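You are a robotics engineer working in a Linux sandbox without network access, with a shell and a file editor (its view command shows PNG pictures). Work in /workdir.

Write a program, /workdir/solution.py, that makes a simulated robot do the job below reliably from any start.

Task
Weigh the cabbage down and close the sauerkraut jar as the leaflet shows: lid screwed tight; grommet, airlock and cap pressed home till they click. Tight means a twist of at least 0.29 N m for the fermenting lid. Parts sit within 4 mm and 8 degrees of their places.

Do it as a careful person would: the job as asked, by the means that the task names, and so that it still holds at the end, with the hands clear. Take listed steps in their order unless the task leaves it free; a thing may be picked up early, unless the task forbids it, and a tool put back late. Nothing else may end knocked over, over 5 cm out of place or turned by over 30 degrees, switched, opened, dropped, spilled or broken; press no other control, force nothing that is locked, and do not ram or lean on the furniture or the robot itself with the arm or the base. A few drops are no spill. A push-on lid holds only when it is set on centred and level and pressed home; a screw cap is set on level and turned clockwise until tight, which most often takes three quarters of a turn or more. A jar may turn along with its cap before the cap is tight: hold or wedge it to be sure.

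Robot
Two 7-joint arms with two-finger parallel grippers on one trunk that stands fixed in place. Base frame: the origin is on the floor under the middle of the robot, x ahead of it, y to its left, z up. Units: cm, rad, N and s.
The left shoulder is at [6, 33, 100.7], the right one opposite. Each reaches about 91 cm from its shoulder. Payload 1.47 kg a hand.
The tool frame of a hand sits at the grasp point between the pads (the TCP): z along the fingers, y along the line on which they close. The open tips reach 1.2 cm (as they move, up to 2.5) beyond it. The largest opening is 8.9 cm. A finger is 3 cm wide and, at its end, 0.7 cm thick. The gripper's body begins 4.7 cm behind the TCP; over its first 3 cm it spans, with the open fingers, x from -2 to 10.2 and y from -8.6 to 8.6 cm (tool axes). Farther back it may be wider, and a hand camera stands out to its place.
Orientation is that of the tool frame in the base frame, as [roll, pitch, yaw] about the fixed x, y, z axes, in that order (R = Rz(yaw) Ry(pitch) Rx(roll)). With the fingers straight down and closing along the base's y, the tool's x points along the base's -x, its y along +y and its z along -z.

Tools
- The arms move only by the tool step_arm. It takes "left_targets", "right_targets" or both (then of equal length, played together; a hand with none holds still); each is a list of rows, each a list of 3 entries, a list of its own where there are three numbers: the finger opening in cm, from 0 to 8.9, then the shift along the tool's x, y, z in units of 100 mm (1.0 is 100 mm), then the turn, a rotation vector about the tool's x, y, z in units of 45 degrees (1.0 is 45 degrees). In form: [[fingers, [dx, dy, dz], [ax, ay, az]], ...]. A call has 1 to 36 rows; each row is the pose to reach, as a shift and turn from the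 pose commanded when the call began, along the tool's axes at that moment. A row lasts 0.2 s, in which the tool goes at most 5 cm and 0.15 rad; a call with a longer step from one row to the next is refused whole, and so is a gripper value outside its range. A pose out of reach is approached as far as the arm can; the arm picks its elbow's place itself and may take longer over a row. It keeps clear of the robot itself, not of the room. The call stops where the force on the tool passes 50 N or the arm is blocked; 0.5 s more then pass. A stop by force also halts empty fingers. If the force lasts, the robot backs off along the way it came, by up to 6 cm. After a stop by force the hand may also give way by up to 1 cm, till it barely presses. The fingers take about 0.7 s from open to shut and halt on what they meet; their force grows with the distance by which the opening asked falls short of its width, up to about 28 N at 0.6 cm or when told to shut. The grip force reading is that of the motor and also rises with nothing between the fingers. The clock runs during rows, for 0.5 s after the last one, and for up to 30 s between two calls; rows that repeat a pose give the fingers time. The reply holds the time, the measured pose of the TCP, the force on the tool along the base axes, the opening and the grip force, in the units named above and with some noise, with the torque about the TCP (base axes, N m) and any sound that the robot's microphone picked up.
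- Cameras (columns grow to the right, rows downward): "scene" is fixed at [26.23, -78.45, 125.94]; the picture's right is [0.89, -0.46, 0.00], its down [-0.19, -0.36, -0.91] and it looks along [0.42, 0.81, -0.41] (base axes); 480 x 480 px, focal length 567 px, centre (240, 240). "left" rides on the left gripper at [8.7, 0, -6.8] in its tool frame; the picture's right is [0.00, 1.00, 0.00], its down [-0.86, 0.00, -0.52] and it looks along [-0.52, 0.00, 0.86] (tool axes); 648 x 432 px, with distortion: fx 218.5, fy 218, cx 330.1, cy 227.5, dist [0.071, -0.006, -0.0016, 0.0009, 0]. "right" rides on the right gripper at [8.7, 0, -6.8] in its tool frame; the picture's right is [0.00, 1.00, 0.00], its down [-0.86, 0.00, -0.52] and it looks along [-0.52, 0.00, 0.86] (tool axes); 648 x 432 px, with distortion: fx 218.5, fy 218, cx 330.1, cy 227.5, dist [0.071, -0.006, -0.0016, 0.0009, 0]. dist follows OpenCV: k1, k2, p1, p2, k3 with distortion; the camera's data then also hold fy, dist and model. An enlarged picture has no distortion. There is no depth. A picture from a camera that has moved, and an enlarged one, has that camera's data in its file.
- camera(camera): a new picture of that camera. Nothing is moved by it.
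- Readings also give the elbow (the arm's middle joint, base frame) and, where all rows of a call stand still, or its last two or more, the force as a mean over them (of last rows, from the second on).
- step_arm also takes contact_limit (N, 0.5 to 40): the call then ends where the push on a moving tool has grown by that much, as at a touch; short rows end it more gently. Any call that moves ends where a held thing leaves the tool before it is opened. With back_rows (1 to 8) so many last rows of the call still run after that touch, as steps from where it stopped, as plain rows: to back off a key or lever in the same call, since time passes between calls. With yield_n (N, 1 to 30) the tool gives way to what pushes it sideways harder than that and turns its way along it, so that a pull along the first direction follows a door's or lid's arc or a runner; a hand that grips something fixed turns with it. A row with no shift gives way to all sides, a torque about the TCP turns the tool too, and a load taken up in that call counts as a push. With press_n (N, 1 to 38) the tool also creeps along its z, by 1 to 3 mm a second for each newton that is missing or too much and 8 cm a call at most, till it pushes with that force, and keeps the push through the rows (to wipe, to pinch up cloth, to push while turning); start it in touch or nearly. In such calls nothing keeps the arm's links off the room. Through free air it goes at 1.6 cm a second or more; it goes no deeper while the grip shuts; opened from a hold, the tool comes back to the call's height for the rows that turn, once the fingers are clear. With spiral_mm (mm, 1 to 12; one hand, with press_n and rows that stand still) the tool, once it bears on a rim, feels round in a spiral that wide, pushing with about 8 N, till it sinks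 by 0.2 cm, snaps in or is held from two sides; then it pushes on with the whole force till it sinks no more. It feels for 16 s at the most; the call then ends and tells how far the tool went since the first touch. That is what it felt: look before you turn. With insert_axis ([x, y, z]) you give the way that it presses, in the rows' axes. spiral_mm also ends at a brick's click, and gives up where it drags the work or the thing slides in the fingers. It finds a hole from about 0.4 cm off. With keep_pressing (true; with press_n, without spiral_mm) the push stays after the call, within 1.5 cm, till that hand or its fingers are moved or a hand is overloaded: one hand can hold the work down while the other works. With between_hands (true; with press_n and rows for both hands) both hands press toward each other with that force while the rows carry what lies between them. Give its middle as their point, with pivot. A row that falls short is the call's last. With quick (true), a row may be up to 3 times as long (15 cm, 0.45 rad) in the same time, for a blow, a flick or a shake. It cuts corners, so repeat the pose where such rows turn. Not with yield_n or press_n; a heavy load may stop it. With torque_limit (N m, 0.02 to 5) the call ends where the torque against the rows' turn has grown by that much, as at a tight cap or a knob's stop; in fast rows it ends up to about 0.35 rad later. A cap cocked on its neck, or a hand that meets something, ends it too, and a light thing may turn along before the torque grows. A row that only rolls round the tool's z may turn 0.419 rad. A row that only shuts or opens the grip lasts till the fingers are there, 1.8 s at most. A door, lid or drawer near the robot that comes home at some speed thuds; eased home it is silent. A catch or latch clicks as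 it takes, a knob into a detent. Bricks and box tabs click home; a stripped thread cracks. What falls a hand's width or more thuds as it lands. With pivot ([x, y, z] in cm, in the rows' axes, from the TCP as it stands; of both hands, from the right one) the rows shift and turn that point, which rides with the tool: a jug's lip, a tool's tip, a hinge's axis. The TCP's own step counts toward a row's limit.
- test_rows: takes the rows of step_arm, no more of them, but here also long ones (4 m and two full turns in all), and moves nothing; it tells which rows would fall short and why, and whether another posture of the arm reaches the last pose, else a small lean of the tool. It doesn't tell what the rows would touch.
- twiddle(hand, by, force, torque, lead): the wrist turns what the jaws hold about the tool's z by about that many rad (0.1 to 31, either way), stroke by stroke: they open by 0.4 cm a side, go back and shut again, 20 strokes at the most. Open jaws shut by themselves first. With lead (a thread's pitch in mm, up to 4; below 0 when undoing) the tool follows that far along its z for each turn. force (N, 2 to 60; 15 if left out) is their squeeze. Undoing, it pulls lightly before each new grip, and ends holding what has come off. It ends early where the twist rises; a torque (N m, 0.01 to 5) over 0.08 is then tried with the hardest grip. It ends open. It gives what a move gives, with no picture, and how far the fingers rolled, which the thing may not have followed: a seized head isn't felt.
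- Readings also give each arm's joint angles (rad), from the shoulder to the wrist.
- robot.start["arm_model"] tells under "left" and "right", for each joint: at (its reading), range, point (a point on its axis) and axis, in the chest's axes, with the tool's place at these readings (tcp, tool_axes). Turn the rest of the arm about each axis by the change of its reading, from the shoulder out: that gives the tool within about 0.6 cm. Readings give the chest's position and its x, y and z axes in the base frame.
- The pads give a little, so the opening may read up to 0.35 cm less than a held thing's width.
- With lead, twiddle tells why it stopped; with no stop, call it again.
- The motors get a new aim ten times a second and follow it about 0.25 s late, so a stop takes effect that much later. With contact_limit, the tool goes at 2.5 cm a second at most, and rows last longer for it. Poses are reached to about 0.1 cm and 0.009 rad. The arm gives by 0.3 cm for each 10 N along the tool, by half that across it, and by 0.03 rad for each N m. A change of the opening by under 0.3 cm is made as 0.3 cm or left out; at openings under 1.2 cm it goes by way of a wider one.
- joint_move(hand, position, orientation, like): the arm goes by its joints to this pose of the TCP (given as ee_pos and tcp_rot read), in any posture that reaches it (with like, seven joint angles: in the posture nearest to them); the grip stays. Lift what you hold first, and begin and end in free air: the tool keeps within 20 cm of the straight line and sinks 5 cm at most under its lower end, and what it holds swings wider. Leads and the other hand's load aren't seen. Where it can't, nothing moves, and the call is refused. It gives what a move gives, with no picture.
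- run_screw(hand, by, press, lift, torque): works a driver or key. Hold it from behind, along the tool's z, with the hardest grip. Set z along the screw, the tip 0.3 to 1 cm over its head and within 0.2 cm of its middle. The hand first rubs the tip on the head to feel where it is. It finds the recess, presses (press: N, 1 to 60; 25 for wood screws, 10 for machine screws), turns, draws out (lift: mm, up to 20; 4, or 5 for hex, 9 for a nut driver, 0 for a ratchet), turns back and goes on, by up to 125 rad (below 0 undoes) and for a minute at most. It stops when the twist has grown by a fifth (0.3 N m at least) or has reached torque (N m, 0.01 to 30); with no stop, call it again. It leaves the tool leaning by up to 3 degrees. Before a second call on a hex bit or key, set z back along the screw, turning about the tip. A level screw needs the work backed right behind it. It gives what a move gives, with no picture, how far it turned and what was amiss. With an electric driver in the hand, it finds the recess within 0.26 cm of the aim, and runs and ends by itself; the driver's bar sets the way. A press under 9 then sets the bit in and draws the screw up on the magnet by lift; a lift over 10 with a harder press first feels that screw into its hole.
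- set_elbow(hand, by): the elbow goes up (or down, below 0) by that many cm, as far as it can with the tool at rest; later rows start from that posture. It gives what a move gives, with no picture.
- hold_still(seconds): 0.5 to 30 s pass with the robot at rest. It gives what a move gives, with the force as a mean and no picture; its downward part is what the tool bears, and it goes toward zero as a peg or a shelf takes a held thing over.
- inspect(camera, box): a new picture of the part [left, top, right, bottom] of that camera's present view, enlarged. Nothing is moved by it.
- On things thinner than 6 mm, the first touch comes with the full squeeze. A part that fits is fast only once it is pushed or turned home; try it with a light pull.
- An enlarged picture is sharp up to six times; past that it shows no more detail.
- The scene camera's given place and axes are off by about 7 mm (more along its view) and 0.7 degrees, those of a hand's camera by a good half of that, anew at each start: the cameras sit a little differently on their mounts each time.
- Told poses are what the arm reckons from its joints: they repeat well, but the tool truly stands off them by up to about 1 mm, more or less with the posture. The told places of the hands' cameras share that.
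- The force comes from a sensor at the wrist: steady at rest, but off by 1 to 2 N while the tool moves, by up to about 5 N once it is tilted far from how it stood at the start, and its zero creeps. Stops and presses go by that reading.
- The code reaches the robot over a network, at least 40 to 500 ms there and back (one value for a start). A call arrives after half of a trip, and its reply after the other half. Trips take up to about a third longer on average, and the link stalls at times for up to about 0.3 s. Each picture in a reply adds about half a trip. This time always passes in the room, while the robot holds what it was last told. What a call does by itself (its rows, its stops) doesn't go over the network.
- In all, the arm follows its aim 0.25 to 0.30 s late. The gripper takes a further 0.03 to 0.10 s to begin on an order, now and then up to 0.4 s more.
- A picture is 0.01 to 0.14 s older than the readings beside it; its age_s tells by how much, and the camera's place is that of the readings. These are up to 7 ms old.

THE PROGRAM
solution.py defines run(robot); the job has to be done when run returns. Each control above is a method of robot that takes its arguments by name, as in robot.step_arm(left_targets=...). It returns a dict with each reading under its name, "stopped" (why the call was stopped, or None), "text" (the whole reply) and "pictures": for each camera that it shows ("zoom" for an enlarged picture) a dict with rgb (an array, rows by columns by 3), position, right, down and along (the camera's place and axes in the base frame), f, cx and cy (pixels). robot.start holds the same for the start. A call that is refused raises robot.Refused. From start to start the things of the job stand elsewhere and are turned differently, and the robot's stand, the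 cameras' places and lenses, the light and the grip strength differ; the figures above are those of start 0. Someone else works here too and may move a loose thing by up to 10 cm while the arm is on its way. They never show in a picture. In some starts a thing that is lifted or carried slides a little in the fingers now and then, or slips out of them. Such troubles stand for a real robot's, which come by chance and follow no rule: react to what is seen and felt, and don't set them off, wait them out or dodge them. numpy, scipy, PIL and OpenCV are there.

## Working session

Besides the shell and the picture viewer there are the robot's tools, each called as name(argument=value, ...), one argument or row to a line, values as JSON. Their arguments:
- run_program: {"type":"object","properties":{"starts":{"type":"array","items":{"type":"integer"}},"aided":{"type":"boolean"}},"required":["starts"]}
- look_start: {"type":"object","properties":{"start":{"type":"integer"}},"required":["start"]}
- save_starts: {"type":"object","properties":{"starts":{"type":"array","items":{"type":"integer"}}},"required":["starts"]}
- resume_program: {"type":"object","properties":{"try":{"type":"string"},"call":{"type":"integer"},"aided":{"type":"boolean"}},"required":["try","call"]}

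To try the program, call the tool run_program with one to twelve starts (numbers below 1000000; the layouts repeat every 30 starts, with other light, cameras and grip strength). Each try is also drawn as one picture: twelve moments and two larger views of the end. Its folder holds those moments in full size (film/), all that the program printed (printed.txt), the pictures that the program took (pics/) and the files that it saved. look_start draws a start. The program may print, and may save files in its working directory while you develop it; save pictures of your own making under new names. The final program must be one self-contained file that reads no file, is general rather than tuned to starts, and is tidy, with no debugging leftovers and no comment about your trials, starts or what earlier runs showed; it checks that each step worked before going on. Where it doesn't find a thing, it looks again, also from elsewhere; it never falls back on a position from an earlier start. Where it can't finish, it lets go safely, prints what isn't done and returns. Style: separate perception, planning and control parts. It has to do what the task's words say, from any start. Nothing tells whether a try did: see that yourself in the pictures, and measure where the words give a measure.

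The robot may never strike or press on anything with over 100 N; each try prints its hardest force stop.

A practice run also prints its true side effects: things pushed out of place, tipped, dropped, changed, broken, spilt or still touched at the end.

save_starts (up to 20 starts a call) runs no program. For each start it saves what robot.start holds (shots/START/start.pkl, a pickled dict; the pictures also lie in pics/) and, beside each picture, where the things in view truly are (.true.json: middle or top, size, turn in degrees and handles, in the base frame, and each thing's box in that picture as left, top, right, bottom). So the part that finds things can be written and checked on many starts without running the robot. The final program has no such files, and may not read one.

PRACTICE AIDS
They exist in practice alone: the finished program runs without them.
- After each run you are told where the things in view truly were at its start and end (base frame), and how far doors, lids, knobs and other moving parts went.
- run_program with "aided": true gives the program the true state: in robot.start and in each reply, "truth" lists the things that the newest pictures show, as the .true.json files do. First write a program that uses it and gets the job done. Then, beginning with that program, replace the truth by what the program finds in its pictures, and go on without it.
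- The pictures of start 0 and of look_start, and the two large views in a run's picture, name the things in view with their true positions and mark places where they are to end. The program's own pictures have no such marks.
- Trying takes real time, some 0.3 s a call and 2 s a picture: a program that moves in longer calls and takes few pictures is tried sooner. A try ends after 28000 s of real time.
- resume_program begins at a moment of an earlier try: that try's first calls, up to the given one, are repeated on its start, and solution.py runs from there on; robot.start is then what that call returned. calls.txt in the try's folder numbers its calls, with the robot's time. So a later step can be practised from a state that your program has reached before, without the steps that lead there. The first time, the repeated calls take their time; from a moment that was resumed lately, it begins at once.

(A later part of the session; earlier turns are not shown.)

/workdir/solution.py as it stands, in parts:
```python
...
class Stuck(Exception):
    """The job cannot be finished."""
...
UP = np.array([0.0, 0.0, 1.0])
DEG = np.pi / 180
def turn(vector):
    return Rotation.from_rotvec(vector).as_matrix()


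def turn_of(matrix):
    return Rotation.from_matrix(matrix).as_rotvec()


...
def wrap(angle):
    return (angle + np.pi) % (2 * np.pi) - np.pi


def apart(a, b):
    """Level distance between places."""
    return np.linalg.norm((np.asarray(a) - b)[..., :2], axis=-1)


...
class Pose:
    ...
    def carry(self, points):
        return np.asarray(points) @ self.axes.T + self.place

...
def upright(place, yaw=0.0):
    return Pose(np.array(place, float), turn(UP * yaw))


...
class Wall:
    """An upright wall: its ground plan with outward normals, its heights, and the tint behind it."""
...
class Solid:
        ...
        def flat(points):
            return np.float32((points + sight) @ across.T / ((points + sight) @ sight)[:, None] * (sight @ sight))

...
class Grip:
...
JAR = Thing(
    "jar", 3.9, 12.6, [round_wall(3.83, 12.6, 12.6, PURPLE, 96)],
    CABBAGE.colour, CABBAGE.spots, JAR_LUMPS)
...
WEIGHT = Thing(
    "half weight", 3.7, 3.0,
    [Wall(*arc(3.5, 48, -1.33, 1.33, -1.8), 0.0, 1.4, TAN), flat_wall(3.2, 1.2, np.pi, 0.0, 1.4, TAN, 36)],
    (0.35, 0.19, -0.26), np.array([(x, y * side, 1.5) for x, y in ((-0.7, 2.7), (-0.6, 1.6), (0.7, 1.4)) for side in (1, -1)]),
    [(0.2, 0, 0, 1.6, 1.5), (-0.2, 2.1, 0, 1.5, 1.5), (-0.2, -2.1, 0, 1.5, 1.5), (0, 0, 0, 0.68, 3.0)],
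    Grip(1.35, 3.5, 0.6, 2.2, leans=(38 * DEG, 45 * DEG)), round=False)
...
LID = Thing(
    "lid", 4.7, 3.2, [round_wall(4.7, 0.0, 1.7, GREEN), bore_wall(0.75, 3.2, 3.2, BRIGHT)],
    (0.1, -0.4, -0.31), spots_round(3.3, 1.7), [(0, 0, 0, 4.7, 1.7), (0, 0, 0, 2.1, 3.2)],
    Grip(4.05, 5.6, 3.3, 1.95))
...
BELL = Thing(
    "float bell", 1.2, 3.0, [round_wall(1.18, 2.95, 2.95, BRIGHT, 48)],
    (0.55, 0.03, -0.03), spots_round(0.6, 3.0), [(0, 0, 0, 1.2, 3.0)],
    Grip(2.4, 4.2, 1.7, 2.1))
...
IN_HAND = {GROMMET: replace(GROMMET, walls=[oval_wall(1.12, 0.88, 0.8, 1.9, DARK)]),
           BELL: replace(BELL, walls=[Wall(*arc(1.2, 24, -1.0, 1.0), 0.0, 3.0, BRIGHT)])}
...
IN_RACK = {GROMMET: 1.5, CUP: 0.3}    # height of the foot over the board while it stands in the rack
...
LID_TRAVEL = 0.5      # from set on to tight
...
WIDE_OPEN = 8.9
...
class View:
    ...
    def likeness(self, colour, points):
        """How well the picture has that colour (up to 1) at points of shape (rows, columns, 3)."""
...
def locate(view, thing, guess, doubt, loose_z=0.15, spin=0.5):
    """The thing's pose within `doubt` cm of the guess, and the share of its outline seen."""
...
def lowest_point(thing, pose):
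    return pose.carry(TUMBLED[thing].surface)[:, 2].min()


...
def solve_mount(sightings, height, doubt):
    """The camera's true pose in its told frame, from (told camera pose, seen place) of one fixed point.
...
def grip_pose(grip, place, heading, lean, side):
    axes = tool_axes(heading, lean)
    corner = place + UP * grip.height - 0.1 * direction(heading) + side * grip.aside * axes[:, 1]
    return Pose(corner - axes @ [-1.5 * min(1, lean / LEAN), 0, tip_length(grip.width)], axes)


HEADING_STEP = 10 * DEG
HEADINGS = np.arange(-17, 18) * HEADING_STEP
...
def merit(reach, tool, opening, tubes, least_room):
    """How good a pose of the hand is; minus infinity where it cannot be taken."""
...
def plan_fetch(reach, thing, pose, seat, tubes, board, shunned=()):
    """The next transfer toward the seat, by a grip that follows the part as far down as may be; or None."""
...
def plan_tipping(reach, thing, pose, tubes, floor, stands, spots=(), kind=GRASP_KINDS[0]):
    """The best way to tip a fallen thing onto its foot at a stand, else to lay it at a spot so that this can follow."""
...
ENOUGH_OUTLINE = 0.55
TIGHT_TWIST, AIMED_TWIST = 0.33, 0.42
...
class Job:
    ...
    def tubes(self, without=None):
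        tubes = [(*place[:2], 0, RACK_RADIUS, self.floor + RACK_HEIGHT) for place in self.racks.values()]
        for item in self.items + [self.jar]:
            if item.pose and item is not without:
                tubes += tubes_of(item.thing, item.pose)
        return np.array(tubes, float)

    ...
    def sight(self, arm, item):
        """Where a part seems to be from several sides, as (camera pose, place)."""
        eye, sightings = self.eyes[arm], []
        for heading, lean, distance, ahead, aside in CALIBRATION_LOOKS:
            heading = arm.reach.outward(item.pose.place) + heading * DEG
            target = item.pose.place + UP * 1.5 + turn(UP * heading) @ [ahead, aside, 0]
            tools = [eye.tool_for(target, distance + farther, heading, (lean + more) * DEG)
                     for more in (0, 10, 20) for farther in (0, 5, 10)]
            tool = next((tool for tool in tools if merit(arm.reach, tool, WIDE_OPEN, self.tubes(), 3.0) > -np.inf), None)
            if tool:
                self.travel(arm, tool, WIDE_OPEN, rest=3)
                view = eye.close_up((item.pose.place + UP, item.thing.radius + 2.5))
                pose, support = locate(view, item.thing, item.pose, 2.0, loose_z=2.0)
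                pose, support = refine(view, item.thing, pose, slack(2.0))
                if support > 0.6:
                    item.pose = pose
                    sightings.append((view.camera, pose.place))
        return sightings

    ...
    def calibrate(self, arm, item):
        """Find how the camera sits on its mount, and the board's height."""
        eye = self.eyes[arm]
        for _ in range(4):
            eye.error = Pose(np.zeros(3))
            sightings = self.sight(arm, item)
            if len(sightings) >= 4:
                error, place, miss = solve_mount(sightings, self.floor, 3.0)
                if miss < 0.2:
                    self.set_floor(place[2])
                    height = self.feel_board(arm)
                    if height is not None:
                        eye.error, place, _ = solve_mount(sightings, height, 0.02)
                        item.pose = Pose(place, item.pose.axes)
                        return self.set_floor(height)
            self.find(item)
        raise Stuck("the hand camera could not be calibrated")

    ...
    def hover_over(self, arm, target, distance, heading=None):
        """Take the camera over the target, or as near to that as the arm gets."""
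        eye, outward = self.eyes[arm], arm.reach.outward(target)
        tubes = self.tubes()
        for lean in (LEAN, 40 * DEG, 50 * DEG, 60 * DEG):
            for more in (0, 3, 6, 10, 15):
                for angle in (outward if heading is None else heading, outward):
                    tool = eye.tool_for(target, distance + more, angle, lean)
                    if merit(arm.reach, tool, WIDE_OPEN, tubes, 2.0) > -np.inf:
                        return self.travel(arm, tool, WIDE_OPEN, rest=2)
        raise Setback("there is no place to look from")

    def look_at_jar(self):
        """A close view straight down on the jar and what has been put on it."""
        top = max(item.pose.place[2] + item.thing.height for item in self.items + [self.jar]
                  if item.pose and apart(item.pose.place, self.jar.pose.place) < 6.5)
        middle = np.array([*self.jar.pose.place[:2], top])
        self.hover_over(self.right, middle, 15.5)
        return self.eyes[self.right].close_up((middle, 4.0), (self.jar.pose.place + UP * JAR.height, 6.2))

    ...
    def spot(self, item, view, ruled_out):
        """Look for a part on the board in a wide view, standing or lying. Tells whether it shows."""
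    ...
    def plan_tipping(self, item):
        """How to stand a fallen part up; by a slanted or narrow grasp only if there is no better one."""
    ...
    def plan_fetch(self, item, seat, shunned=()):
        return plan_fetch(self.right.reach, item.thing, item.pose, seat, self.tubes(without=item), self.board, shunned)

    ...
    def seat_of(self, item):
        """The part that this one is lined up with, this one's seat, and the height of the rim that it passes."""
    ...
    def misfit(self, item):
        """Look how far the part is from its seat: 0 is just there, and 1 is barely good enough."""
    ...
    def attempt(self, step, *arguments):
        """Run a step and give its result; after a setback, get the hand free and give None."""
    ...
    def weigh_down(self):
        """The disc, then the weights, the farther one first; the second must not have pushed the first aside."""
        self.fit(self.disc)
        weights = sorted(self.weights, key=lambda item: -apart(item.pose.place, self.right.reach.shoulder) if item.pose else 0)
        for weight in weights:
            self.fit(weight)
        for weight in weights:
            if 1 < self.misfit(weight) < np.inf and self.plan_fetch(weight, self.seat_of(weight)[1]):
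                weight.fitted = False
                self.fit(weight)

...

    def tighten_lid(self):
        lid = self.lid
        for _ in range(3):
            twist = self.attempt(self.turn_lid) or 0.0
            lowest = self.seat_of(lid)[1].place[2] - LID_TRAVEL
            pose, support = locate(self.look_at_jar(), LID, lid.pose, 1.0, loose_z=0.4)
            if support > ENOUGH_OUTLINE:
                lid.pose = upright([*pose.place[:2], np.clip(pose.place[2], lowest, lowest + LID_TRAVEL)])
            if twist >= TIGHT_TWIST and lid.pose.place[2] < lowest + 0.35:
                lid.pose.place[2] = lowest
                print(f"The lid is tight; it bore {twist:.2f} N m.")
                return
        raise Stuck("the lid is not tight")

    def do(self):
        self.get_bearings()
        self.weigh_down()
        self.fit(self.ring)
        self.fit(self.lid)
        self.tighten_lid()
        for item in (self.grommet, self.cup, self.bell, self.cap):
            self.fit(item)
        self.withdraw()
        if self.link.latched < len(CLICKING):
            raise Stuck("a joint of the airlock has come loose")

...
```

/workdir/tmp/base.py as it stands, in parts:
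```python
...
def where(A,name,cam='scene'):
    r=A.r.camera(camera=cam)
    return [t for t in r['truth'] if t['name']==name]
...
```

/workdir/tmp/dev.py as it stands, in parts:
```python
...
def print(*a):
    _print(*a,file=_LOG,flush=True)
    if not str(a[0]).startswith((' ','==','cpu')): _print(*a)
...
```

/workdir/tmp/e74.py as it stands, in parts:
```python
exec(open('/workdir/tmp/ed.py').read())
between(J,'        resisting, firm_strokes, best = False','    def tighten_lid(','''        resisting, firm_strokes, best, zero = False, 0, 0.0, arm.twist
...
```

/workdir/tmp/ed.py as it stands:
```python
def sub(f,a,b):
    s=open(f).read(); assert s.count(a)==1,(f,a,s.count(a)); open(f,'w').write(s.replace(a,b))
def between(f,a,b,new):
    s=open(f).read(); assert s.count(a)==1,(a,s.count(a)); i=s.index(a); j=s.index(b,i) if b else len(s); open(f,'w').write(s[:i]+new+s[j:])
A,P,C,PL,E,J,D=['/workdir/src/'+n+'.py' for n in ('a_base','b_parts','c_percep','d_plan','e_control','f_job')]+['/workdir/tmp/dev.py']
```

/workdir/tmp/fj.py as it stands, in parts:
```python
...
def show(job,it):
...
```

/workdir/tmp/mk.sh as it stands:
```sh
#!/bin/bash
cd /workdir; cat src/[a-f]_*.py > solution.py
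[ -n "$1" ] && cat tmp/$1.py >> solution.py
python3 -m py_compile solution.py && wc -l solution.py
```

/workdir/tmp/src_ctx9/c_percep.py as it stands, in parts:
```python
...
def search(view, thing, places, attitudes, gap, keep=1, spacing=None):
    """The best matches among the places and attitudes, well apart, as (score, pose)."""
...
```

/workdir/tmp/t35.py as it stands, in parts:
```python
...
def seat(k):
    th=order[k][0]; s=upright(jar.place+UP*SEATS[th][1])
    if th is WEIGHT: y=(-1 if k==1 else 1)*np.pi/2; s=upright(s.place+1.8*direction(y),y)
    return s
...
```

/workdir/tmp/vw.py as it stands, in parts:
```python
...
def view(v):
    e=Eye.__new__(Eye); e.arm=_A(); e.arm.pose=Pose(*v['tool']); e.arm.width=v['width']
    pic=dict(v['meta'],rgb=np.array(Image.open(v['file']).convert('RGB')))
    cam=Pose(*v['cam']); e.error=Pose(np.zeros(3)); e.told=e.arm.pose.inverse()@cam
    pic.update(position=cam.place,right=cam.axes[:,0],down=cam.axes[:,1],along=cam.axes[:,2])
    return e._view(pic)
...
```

View /workdir/runs/077_start120/film.png

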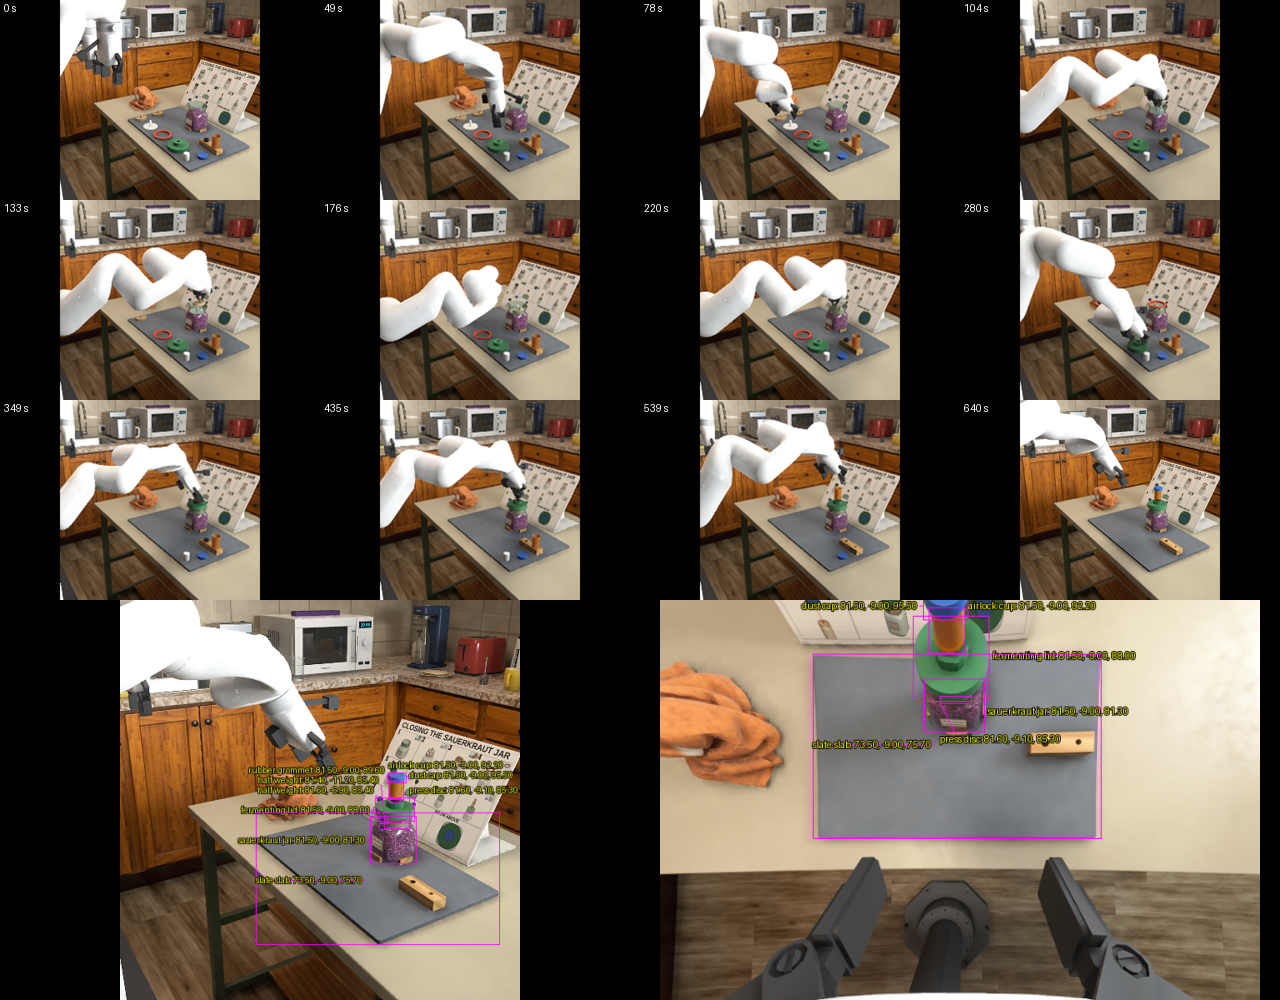

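```bash
cd /workdir; cat > tmp/wstat.py <<'E'
import glob,re,sys,numpy as np
np.set_printoptions(precision=2,suppress=True)
rows=[]
for run in sys.argv[1:]:
  for d in sorted(glob.glob(f'runs/{run}_*')):
    L=open(d+'/log.txt').read().split('\n'); h=None; out=[]; jar=None
    for l in L:
        if 'read_label' in l: jar=l
        m=re.search(r'pick_up h (\S+)->(\S+) lean (\d+)',l)
        if m: h=(m[2],m[3])
        m=re.search(r'misfit +weight +\[(.*?)\] s (\S+) d \[(.*?)\].*yaw (\S+) err \[(.*?)\] Ttilt (\S+) Tyaw (\S+)',l)
        if m:
            p=np.array(m[1].split(),float); dd=np.array(m[3].split(),float); e=np.array(m[5].split(),float); y=float(m[4]); ty=float(m[7])
            mid=p[:2]+.25*np.array([np.cos(np.radians(y)),np.sin(np.radians(y))])-e[:2]
            side=np.sign(mid[1]+9); off=mid-[81.5,-9+2.05*side]
            out.append((side,*off,(ty-90*side+180)%360-180,*dd[:2],*map(float,h)))
    jy=float(re.search(r'\), (?:np.float64\()?(-?[\d.]+)',jar)[1])
    last=out[-2:]
    print(d[5:].ljust(13),f'label {jy:7.1f}',' | '.join(f'{r[0]:+.0f} off {r[1]:+.2f} {r[2]:+.2f} yaw {r[3]:+.0f} d {r[4]:+.2f} {r[5]:+.2f}' for r in last), 'h',[(r[0],r[6]) for r in out[:-2]])
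    rows+=last
R=np.array(rows)
for s in (1,-1):
    r=R[R[:,0]==s]; print(s,len(r),'mean',r[:,1:6].mean(0),'sd',r[:,1:6].std(0),'max',np.hypot(r[:,1],r[:,2]).max())
E
python3 tmp/wstat.py 070 072 077 | sed 's/np.float64//g'
```

```text
070_start74   label  -179.5 -1 off -0.10 -0.15 yaw -1 d -0.03 -0.16 | +1 off +0.09 -0.05 yaw +2 d +0.16 +0.04 h [((-1.0), 40.0), ((1.0), 50.0)]
070_start78   label  -177.9 -1 off +0.20 -0.05 yaw +3 d +0.08 -0.09 | +1 off +0.00 +0.05 yaw +4 d +0.06 +0.11 h [((-1.0), 40.0), ((1.0), 50.0)]
070_start79   label  -179.8 -1 off +0.00 -0.05 yaw -1 d -0.02 -0.03 | +1 off +0.00 -0.05 yaw +1 d +0.08 +0.04 h [((-1.0), 40.0), ((1.0), 50.0)]
070_start90   label  -179.8 -1 off +0.10 +0.05 yaw -3 d +0.03 -0.01 | +1 off +0.01 +0.05 yaw +2 d -0.07 +0.18 h [((-1.0), 40.0), ((1.0), 50.0)]
070_start91   label  -178.0 -1 off +0.10 -0.15 yaw +2 d +0.02 -0.08 | +1 off -0.10 +0.05 yaw +1 d -0.03 +0.20 h [((-1.0), 40.0), ((-1.0), 70.0), ((1.0), 60.0)]
070_start92   label  -179.4 -1 off -0.00 -0.15 yaw -1 d -0.06 -0.18 | +1 off +0.00 +0.05 yaw +2 d +0.04 +0.08 h [((-1.0), 40.0), ((1.0), 50.0)]
070_start93   label  -178.7 -1 off +0.01 -0.05 yaw +2 d -0.02 -0.08 | +1 off +0.01 +0.06 yaw +3 d +0.02 +0.08 h [((-1.0), 40.0), ((1.0), 50.0)]
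070_start94   label  -179.4 -1 off -0.00 -0.05 yaw +0 d -0.02 -0.08 | +1 off +0.00 -0.05 yaw +2 d +0.07 +0.01 h [((-1.0), 40.0), ((1.0), 50.0)]
072_start100  label   179.4 -1 off -0.11 -0.15 yaw -2 d +0.01 -0.12 | +1 off +0.11 -0.05 yaw +0 d +0.09 +0.11 h [((-1.0), 40.0), ((1.0), 50.0)]
072_start101  label  -178.2 -1 off +0.00 -0.05 yaw +0 d -0.01 -0.03 | +1 off +0.01 +0.05 yaw +3 d +0.07 +0.21 h [((-1.0), 40.0), ((1.0), 50.0)]
072_start102  label  -178.8 -1 off +0.01 -0.05 yaw +0 d +0.00 -0.09 | +1 off -0.00 +0.05 yaw +3 d +0.04 +0.09 h [((-1.0), 40.0), ((1.0), 50.0)]
072_start103  label  -177.7 -1 off +0.10 -0.05 yaw +2 d +0.02 -0.07 | +1 off -0.10 -0.05 yaw +3 d +0.02 +0.03 h [((-1.0), 50.0), ((1.0), 50.0)]
072_start104  label  -178.0 -1 off +0.19 -0.25 yaw +3 d +0.10 -0.19 | +1 off +0.01 -0.05 yaw +3 d +0.08 +0.02 h [((-1.0), 40.0), ((1.0), 50.0)]
072_start105  label  -179.1 -1 off +0.00 -0.15 yaw -1 d -0.10 -0.11 | +1 off -0.01 -0.05 yaw +2 d +0.08 -0.01 h [((-1.0), 40.0), ((1.0), 50.0)]
072_start106  label   179.2 -1 off +0.00 -0.05 yaw -2 d +0.00 +0.03 | +1 off +0.10 +0.05 yaw +1 d +0.02 +0.11 h [((-1.0), 40.0), ((1.0), 50.0)]
072_start95   label  -179.7 -1 off +0.20 -0.25 yaw +4 d +0.22 -0.26 | +1 off -0.00 +0.05 yaw +2 d +0.02 +0.17 h [((-1.0), 40.0), ((1.0), 50.0)]
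072_start96   label   180.0 -1 off +0.00 -0.05 yaw -2 d -0.03 -0.07 | +1 off +0.00 -0.05 yaw +2 d -0.04 +0.01 h [((-1.0), 40.0), ((1.0), 50.0)]
072_start97   label  -178.5 -1 off +0.09 -0.15 yaw +3 d +0.01 -0.07 | +1 off +0.01 +0.05 yaw +3 d +0.01 +0.17 h [((-1.0), 50.0), ((1.0), 50.0)]
072_start98   label  -179.7 -1 off -0.00 -0.15 yaw +2 d +0.03 -0.12 | +1 off +0.00 +0.05 yaw +2 d +0.05 +0.05 h [((-1.0), 50.0), ((1.0), 50.0)]
072_start99   label  -179.5 -1 off +0.10 -0.15 yaw +0 d +0.07 -0.14 | +1 off +0.00 -0.05 yaw +2 d +0.02 +0.04 h [((-1.0), 40.0), ((1.0), 50.0)]
077_start105  label  -179.0 -1 off +0.29 +0.05 yaw +4 d +0.27 +0.05 | +1 off +0.00 +0.05 yaw +2 d +0.11 +0.05 h [((-1.0), 40.0), ((1.0), 50.0)]
077_start107  label  -179.2 -1 off +0.20 +0.05 yaw +0 d +0.19 +0.09 | +1 off +0.00 +0.05 yaw +2 d +0.10 +0.11 h [((-1.0), 40.0), ((1.0), 50.0)]
077_start108  label   179.4 -1 off -0.11 -0.05 yaw -1 d -0.07 +0.01 | +1 off +0.10 -0.05 yaw +1 d +0.06 -0.00 h [((-1.0), 40.0), ((1.0), 50.0)]
077_start109  label  -178.2 -1 off +0.10 -0.05 yaw +1 d +0.00 -0.02 | +1 off -0.00 +0.05 yaw +3 d +0.07 +0.13 h [((-1.0), 40.0), ((1.0), 50.0)]
077_start120  label  -179.4 -1 off +0.00 -0.15 yaw +0 d +0.02 -0.16 | +1 off -0.00 +0.05 yaw +1 d -0.02 +0.22 h [((-1.0), 40.0), ((1.0), 50.0)]
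077_start121  label  -179.5 -1 off +0.30 -0.05 yaw +1 d +0.27 +0.03 | +1 off +0.10 +0.05 yaw +2 d +0.12 +0.12 h [((-1.0), 40.0), ((1.0), 50.0)]
077_start79   label   179.4 -1 off +0.00 -0.05 yaw -2 d -0.01 -0.08 | +1 off -0.00 +0.05 yaw +2 d +0.01 +0.07 h [((-1.0), 40.0), ((1.0), 50.0)]
077_start98   label  -180.0 -1 off +0.09 -0.25 yaw +1 d +0.13 -0.11 | +1 off -0.10 -0.05 yaw +1 d -0.00 +0.10 h [((-1.0), 50.0), ((1.0), 50.0)]
1 28 mean [0.01 0.01 2.04 0.04 0.09] sd [0.05 0.05 0.87 0.05 0.07] max 0.11728001822817592
-1 28 mean [ 0.06 -0.09  0.43  0.04 -0.08] sd [0.11 0.08 1.92 0.09 0.08] max 0.31759195681880414
```

```bash
cd /workdir; awk 'length>120 {print FILENAME":"FNR": "$0}' src/*.py; cat tmp/ed.py
```

```text
src/b_parts.py:32:         return points + np.where(facing, self.low, self.high)[..., None] * axes[:, 2], normals, np.cross(axes[:, 2], normals)
src/b_parts.py:61:             normals *= (np.sign(np.sum(normals * (points - loop.mean(0)), 1)) / np.linalg.norm(normals, axis=1))[:, None]
src/b_parts.py:63:             bare = [all(cv2.pointPolygonTest(other, point, True) < -0.05 for other in others) for point in flat(points).tolist()]
src/b_parts.py:82:     return Wall(points * [half_length, half_width, 0], normals / np.linalg.norm(normals, axis=1)[:, None], low, high, tint)
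src/b_parts.py:149:     (0.35, 0.19, -0.26), np.array([(x, y * side, 1.5) for x, y in ((-0.7, 2.7), (-0.6, 1.6), (0.7, 1.4)) for side in (1, -1)]),
src/b_parts.py:226:     tumbled(RING, [drum(4.25, 0.65, 0.9), drum(3.8, 0, 0.65)], [0, 180], 72, [(0, 3.6, 0.35, 0.55), (0, 3.8, 0.75, 0.85)]),
src/b_parts.py:228:     tumbled(GROMMET, [drum(1.15, 0.88, 1.9), drum(0.62, 0, 0.88)], [0, 90, 180], 0, [(0, 0, z, 1.9) for z in (1.4, 0.95)]),
src/b_parts.py:229:     tumbled(CUP, [drum(1.68, 2.05, 7.3), drum(0.38, 0, 2.05)], [0, 90, 180], 0, [(0, 0, z, 3.4) for z in (5.0, 6.3, 3.0)]),
src/c_percep.py:109:         alike = view.likeness(thing.colour, places[:, None] + thing.spots @ axes.T).mean(1) ** (0.45 if thing.shaded else 1)
src/c_percep.py:190:     slid = [refine(view, shape, guess.shifted(-UP * drop), slack(0.2, 0.03, 0.1, 0.05, heading), 0.5) for drop in (0, 0.4)]
src/c_percep.py:195:     """The pose of a thing that has hardly moved, unless it shows far better a little way off; None if it doesn't show."""
src/c_percep.py:224:             if len(kept) < keep and all(np.linalg.norm(turn_of(pose.axes @ other.axes.T)) > 40 * DEG for _, other in kept):
src/d_plan.py:83:     return np.array([merit(reach, grip_pose(grip, goal.place + drop * UP, heading, lean, side), grip.width + 0.4, tubes, -0.02)
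src/d_plan.py:130:         left = np.abs(wrap(goal.yaw - pose.yaw - np.arange(36)[:, None, None] * HEADING_STEP - turns)) * (not thing.round)
src/d_plan.py:202:         worth = min(merit(reach, tool.shifted(-back * APPROACH * way), opening, tubes, 0.0) for back in (0, 0.15, 0.4, 1))
src/d_plan.py:214:             grip = Grip(width, min(round(width + play + skew, 1), WIDE_OPEN), max(0.0, width - 0.7), 0.0, leeway=0.45 + skew)
src/d_plan.py:278:     return next((plan for plan in plans if plan_tipping(reach, thing, plan.put @ plan.held, tubes, plan.spot[2], stands)),
src/d_plan.py:312:                   turn(UP * (first + s * (last - first))) @ turn(s * change) @ leaning) for s in np.linspace(0, 1, count)]
src/d_plan.py:317:             poses = [pose.shifted(-1.2 * lack * direction(reach.outward(pose.place))) for pose, lack in zip(poses, lacks)]
src/e_control.py:82:         self.aim = self.pose if stopped or "commanded pose is now" in reply["text"] or "press_n" in options else poses[-1]
src/e_control.py:93:             poses += [Pose(last.place + s * shift, turn(s * change) @ last.axes) for s in np.arange(1, count + 1) / count]
src/e_control.py:155:         return Pose(pose.place - depth * (UP + 0.16 * outward), turn(0.0125 * depth * np.cross(UP, outward)) @ pose.axes)
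src/f_job.py:126:             tool = next((tool for tool in tools if merit(arm.reach, tool, WIDE_OPEN, self.tubes(), 3.0) > -np.inf), None)
src/f_job.py:259:         twins = [other.pose.place for other in self.items if other.thing is item.thing and other is not item and other.pose]
src/f_job.py:283:         return apart(item.pose.place, self.jar.pose.place) < 6.5 and lowest_point(item.thing, item.pose) > self.floor + 5
src/f_job.py:299:             lying = (discover_lying(view, thing, places(height), twins) for height in (seat.place[2], rim, foot[2] + JAR.height))
src/f_job.py:364:         pose, support = locate(view, IN_HAND[BELL] if thing is BELL else thing, guess, 0.6, 0.02 if thing is BELL else 0.1, 0)
src/f_job.py:449:         self.racks[item] = np.array([*(pose if support > ENOUGH_OUTLINE else hole).place[:2], self.floor + IN_RACK[item.thing]])
src/f_job.py:510:         lowest = min(arm.load_points(arm.taken_at)[:, 2].min(), arm.taken_at.carry(hand_points(arm.grip.width))[:, 2].min() - 0.2)
src/f_job.py:581:         if support < (0.73 if thing is WEIGHT else 0.5) or view.likeness(thing.colour, pose.carry(thing.spots)[None]).mean() < 0.33:
src/f_job.py:648:         weights = sorted(self.weights, key=lambda item: -apart(item.pose.place, self.right.reach.shoulder) if item.pose else 0)
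def sub(f,a,b):
    s=open(f).read(); assert s.count(a)==1,(f,a,s.count(a)); open(f,'w').write(s.replace(a,b))
def between(f,a,b,new):
    s=open(f).read(); assert s.count(a)==1,(a,s.count(a)); i=s.index(a); j=s.index(b,i) if b else len(s); open(f,'w').write(s[:i]+new+s[j:])
A,P,C,PL,E,J,D=['/workdir/src/'+n+'.py' for n in ('a_base','b_parts','c_percep','d_plan','e_control','f_job')]+['/workdir/tmp/dev.py']
```

```bash
cd /workdir; cat > tmp/e80.py <<'E'
exec(open('/workdir/tmp/ed.py').read())
sub(P,"""        return points + np.where(facing, self.low, self.high)[..., None] * axes[:, 2], normals, np.cross(axes[:, 2], normals)
""","""        heights = np.where(facing, self.low, self.high)
        return points + heights[..., None] * axes[:, 2], normals, np.cross(axes[:, 2], normals)
""")
sub(P,"""            normals *= (np.sign(np.sum(normals * (points - loop.mean(0)), 1)) / np.linalg.norm(normals, axis=1))[:, None]
""","""            outward = np.sign(np.sum(normals * (points - loop.mean(0)), 1))
            normals *= (outward / np.linalg.norm(normals, axis=1))[:, None]
""")
sub(P,"""for other in others) for point in flat(points).tolist()]""","""for other in others)
                    for point in flat(points).tolist()]""")
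sub(P,"""    return Wall(points * [half_length, half_width, 0], normals / np.linalg.norm(normals, axis=1)[:, None], low, high, tint)
""","""    normals /= np.linalg.norm(normals, axis=1)[:, None]
    return Wall(points * [half_length, half_width, 0], normals, low, high, tint)
""")
sub(P,"(0.35, 0.19, -0.26), np.array(","(0.35, 0.19, -0.26),\n    np.array(")
sub(P,"[0, 180], 72, [(0, 3.6","[0, 180], 72,\n            [(0, 3.6")
sub(P,"[0, 90, 180], 0, [(0, 0, z, 1.9)","[0, 90, 180], 0,\n            [(0, 0, z, 1.9)")
sub(P,"[0, 90, 180], 0, [(0, 0, z, 3.4)","[0, 90, 180], 0,\n            [(0, 0, z, 3.4)")
sub(C,""".mean(1) ** (0.45 if thing.shaded else 1)
""",""".mean(1)
        alike **= 0.45 if thing.shaded else 1
""")
sub(C,"heading), 0.5) for drop in (0, 0.4)]","heading), 0.5)\n            for drop in (0, 0.4)]")
sub(C,"The pose of a thing that has hardly moved, unless it shows far better a little way off; None if it doesn't show.","The pose of a thing that has hardly moved, unless it shows far better a little way off; None if unseen.")
sub(C,"""            if len(kept) < keep and all(np.linalg.norm(turn_of(pose.axes @ other.axes.T)) > 40 * DEG for _, other in kept):
""","""            turns = (np.linalg.norm(turn_of(pose.axes @ other.axes.T)) for _, other in kept)
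            if len(kept) < keep and all(angle > 40 * DEG for angle in turns):
""")
sub(PL,"""    return np.array([merit(reach, grip_pose(grip, goal.place + drop * UP, heading, lean, side), grip.width + 0.4, tubes, -0.02)
                     for heading in HEADINGS])
""","""    tools = [grip_pose(grip, goal.place + drop * UP, heading, lean, side) for heading in HEADINGS]
    return np.array([merit(reach, tool, grip.width + 0.4, tubes, -0.02) for tool in tools])
""")
sub(PL,"""        left = np.abs(wrap(goal.yaw - pose.yaw - np.arange(36)[:, None, None] * HEADING_STEP - turns)) * (not thing.round)
""","""        yaws = pose.yaw + np.arange(36)[:, None, None] * HEADING_STEP + turns
        left = np.abs(wrap(goal.yaw - yaws)) * (not thing.round)
""")
sub(PL,"opening, tubes, 0.0) for back in (0, 0.15, 0.4, 1))","opening, tubes, 0.0)\n                    for back in (0, 0.15, 0.4, 1))")
sub(PL,"""            grip = Grip(width, min(round(width + play + skew, 1), WIDE_OPEN), max(0.0, width - 0.7), 0.0, leeway=0.45 + skew)
""","""            opening = min(round(width + play + skew, 1), WIDE_OPEN)
            grip = Grip(width, opening, max(0.0, width - 0.7), 0.0, leeway=0.45 + skew)
""")
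sub(PL,"""    return next((plan for plan in plans if plan_tipping(reach, thing, plan.put @ plan.held, tubes, plan.spot[2], stands)),
                plans[0] if plans else None)
""","""    for plan in plans:
        if plan_tipping(reach, thing, plan.put @ plan.held, tubes, plan.spot[2], stands):
            return plan
    return plans[0] if plans else None
""")
sub(PL,"@ leaning) for s in np.linspace(0, 1, count)]","@ leaning)\n             for s in np.linspace(0, 1, count)]")
sub(PL,"(pose.place))) for pose, lack in zip(poses, lacks)]","(pose.place)))\n                     for pose, lack in zip(poses, lacks)]")
sub(E,"""        self.aim = self.pose if stopped or "commanded pose is now" in reply["text"] or "press_n" in options else poses[-1]
""","""        strayed = stopped or "commanded pose is now" in reply["text"] or "press_n" in options
        self.aim = self.pose if strayed else poses[-1]
""")
sub(E,"""            poses += [Pose(last.place + s * shift, turn(s * change) @ last.axes) for s in np.arange(1, count + 1) / count]
""","""            shares = np.arange(1, count + 1) / count
            poses += [Pose(last.place + s * shift, turn(s * change) @ last.axes) for s in shares]
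""")
sub(E,"""        return Pose(pose.place - depth * (UP + 0.16 * outward), turn(0.0125 * depth * np.cross(UP, outward)) @ pose.axes)
""","""        pitch = turn(0.0125 * depth * np.cross(UP, outward))
        return Pose(pose.place - depth * (UP + 0.16 * outward), pitch @ pose.axes)
""")
sub(J,"""        eye, sightings = self.eyes[arm], []
""","""        eye, sightings, tubes = self.eyes[arm], [], self.tubes()
""") if 0 else None
sub(J,"""            tool = next((tool for tool in tools if merit(arm.reach, tool, WIDE_OPEN, self.tubes(), 3.0) > -np.inf), None)
""","""            tubes = self.tubes()
            tool = next((tool for tool in tools if merit(arm.reach, tool, WIDE_OPEN, tubes, 3.0) > -np.inf), None)
""")
sub(J,"for other in self.items if other.thing is item.thing and other is not item and other.pose]","for other in self.items\n                 if other.thing is item.thing and other is not item and other.pose]")
sub(J,"""        return apart(item.pose.place, self.jar.pose.place) < 6.5 and lowest_point(item.thing, item.pose) > self.floor + 5
""","""        return (apart(item.pose.place, self.jar.pose.place) < 6.5
                and lowest_point(item.thing, item.pose) > self.floor + 5)
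""")
sub(J,"twins) for height in (seat.place[2], rim, foot[2] + JAR.height))","twins)\n                     for height in (seat.place[2], rim, foot[2] + JAR.height))")
sub(J,"""        pose, support = locate(view, IN_HAND[BELL] if thing is BELL else thing, guess, 0.6, 0.02 if thing is BELL else 0.1, 0)
""","""        shape, loose_z = (IN_HAND[BELL], 0.02) if thing is BELL else (thing, 0.1)
        pose, support = locate(view, shape, guess, 0.6, loose_z, spin=0)
""")
sub(J,"""        self.racks[item] = np.array([*(pose if support > ENOUGH_OUTLINE else hole).place[:2], self.floor + IN_RACK[item.thing]])
""","""        hole = pose if support > ENOUGH_OUTLINE else hole
        self.racks[item] = np.array([*hole.place[:2], self.floor + IN_RACK[item.thing]])
""")
sub(J,"[:, 2].min(), arm.taken_at.carry(","[:, 2].min(),\n                     arm.taken_at.carry(")
sub(J,"""        if support < (0.73 if thing is WEIGHT else 0.5) or view.likeness(thing.colour, pose.carry(thing.spots)[None]).mean() < 0.33:
""","""        likeness = view.likeness(thing.colour, pose.carry(thing.spots)[None]).mean()
        if support < (0.73 if thing is WEIGHT else 0.5) or likeness < 0.33:
""")
sub(J,"""        weights = sorted(self.weights, key=lambda item: -apart(item.pose.place, self.right.reach.shoulder) if item.pose else 0)
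""","""        shoulder = self.right.reach.shoulder
        weights = sorted(self.weights, key=lambda item: -apart(item.pose.place, shoulder) if item.pose else 0)
""")
sub(J,"""            if 1 < self.misfit(weight) < np.inf and self.plan_fetch(weight, self.seat_of(weight)[1]):
""","""            miss = self.attempt(self.misfit, weight) or 0.0
            if 1 < miss < np.inf and self.plan_fetch(weight, self.seat_of(weight)[1]):
""")
sub(J,"error, place, miss = solve_mount(sightings, self.floor, 3.0)","_, place, miss = solve_mount(sightings, self.floor, 3.0)")
between(J,"    def tighten_lid(self):","    def do(self):",'''    def lid_is_down(self):
        """Look where the lid sits. Tells whether it has gone down its thread."""
        lid = self.lid
        lowest = self.seat_of(lid)[1].place[2] - LID_TRAVEL
        pose, support = locate(self.look_at_jar(), LID, lid.pose, 1.0, loose_z=0.4)
        if support > ENOUGH_OUTLINE:
            lid.pose = upright([*pose.place[:2], np.clip(pose.place[2], lowest, lowest + LID_TRAVEL)])
        return lid.pose.place[2] < lowest + 0.35

    def tighten_lid(self):
        for _ in range(3):
            twist = self.attempt(self.turn_lid) or 0.0
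            if self.attempt(self.lid_is_down) and twist >= TIGHT_TWIST:
                self.lid.pose.place[2] = self.seat_of(self.lid)[1].place[2] - LID_TRAVEL
                print(f"The lid is tight; it bore {twist:.2f} N m.")
                return
        raise Stuck("the lid is not tight")

''')
E
python3 tmp/e80.py && tmp/mk.sh; awk 'length>120' solution.py; diff <(cat tmp/src_ctx9/*.py) solution.py | grep -c "^[<>]"
```

```text
2105 solution.py
119
```

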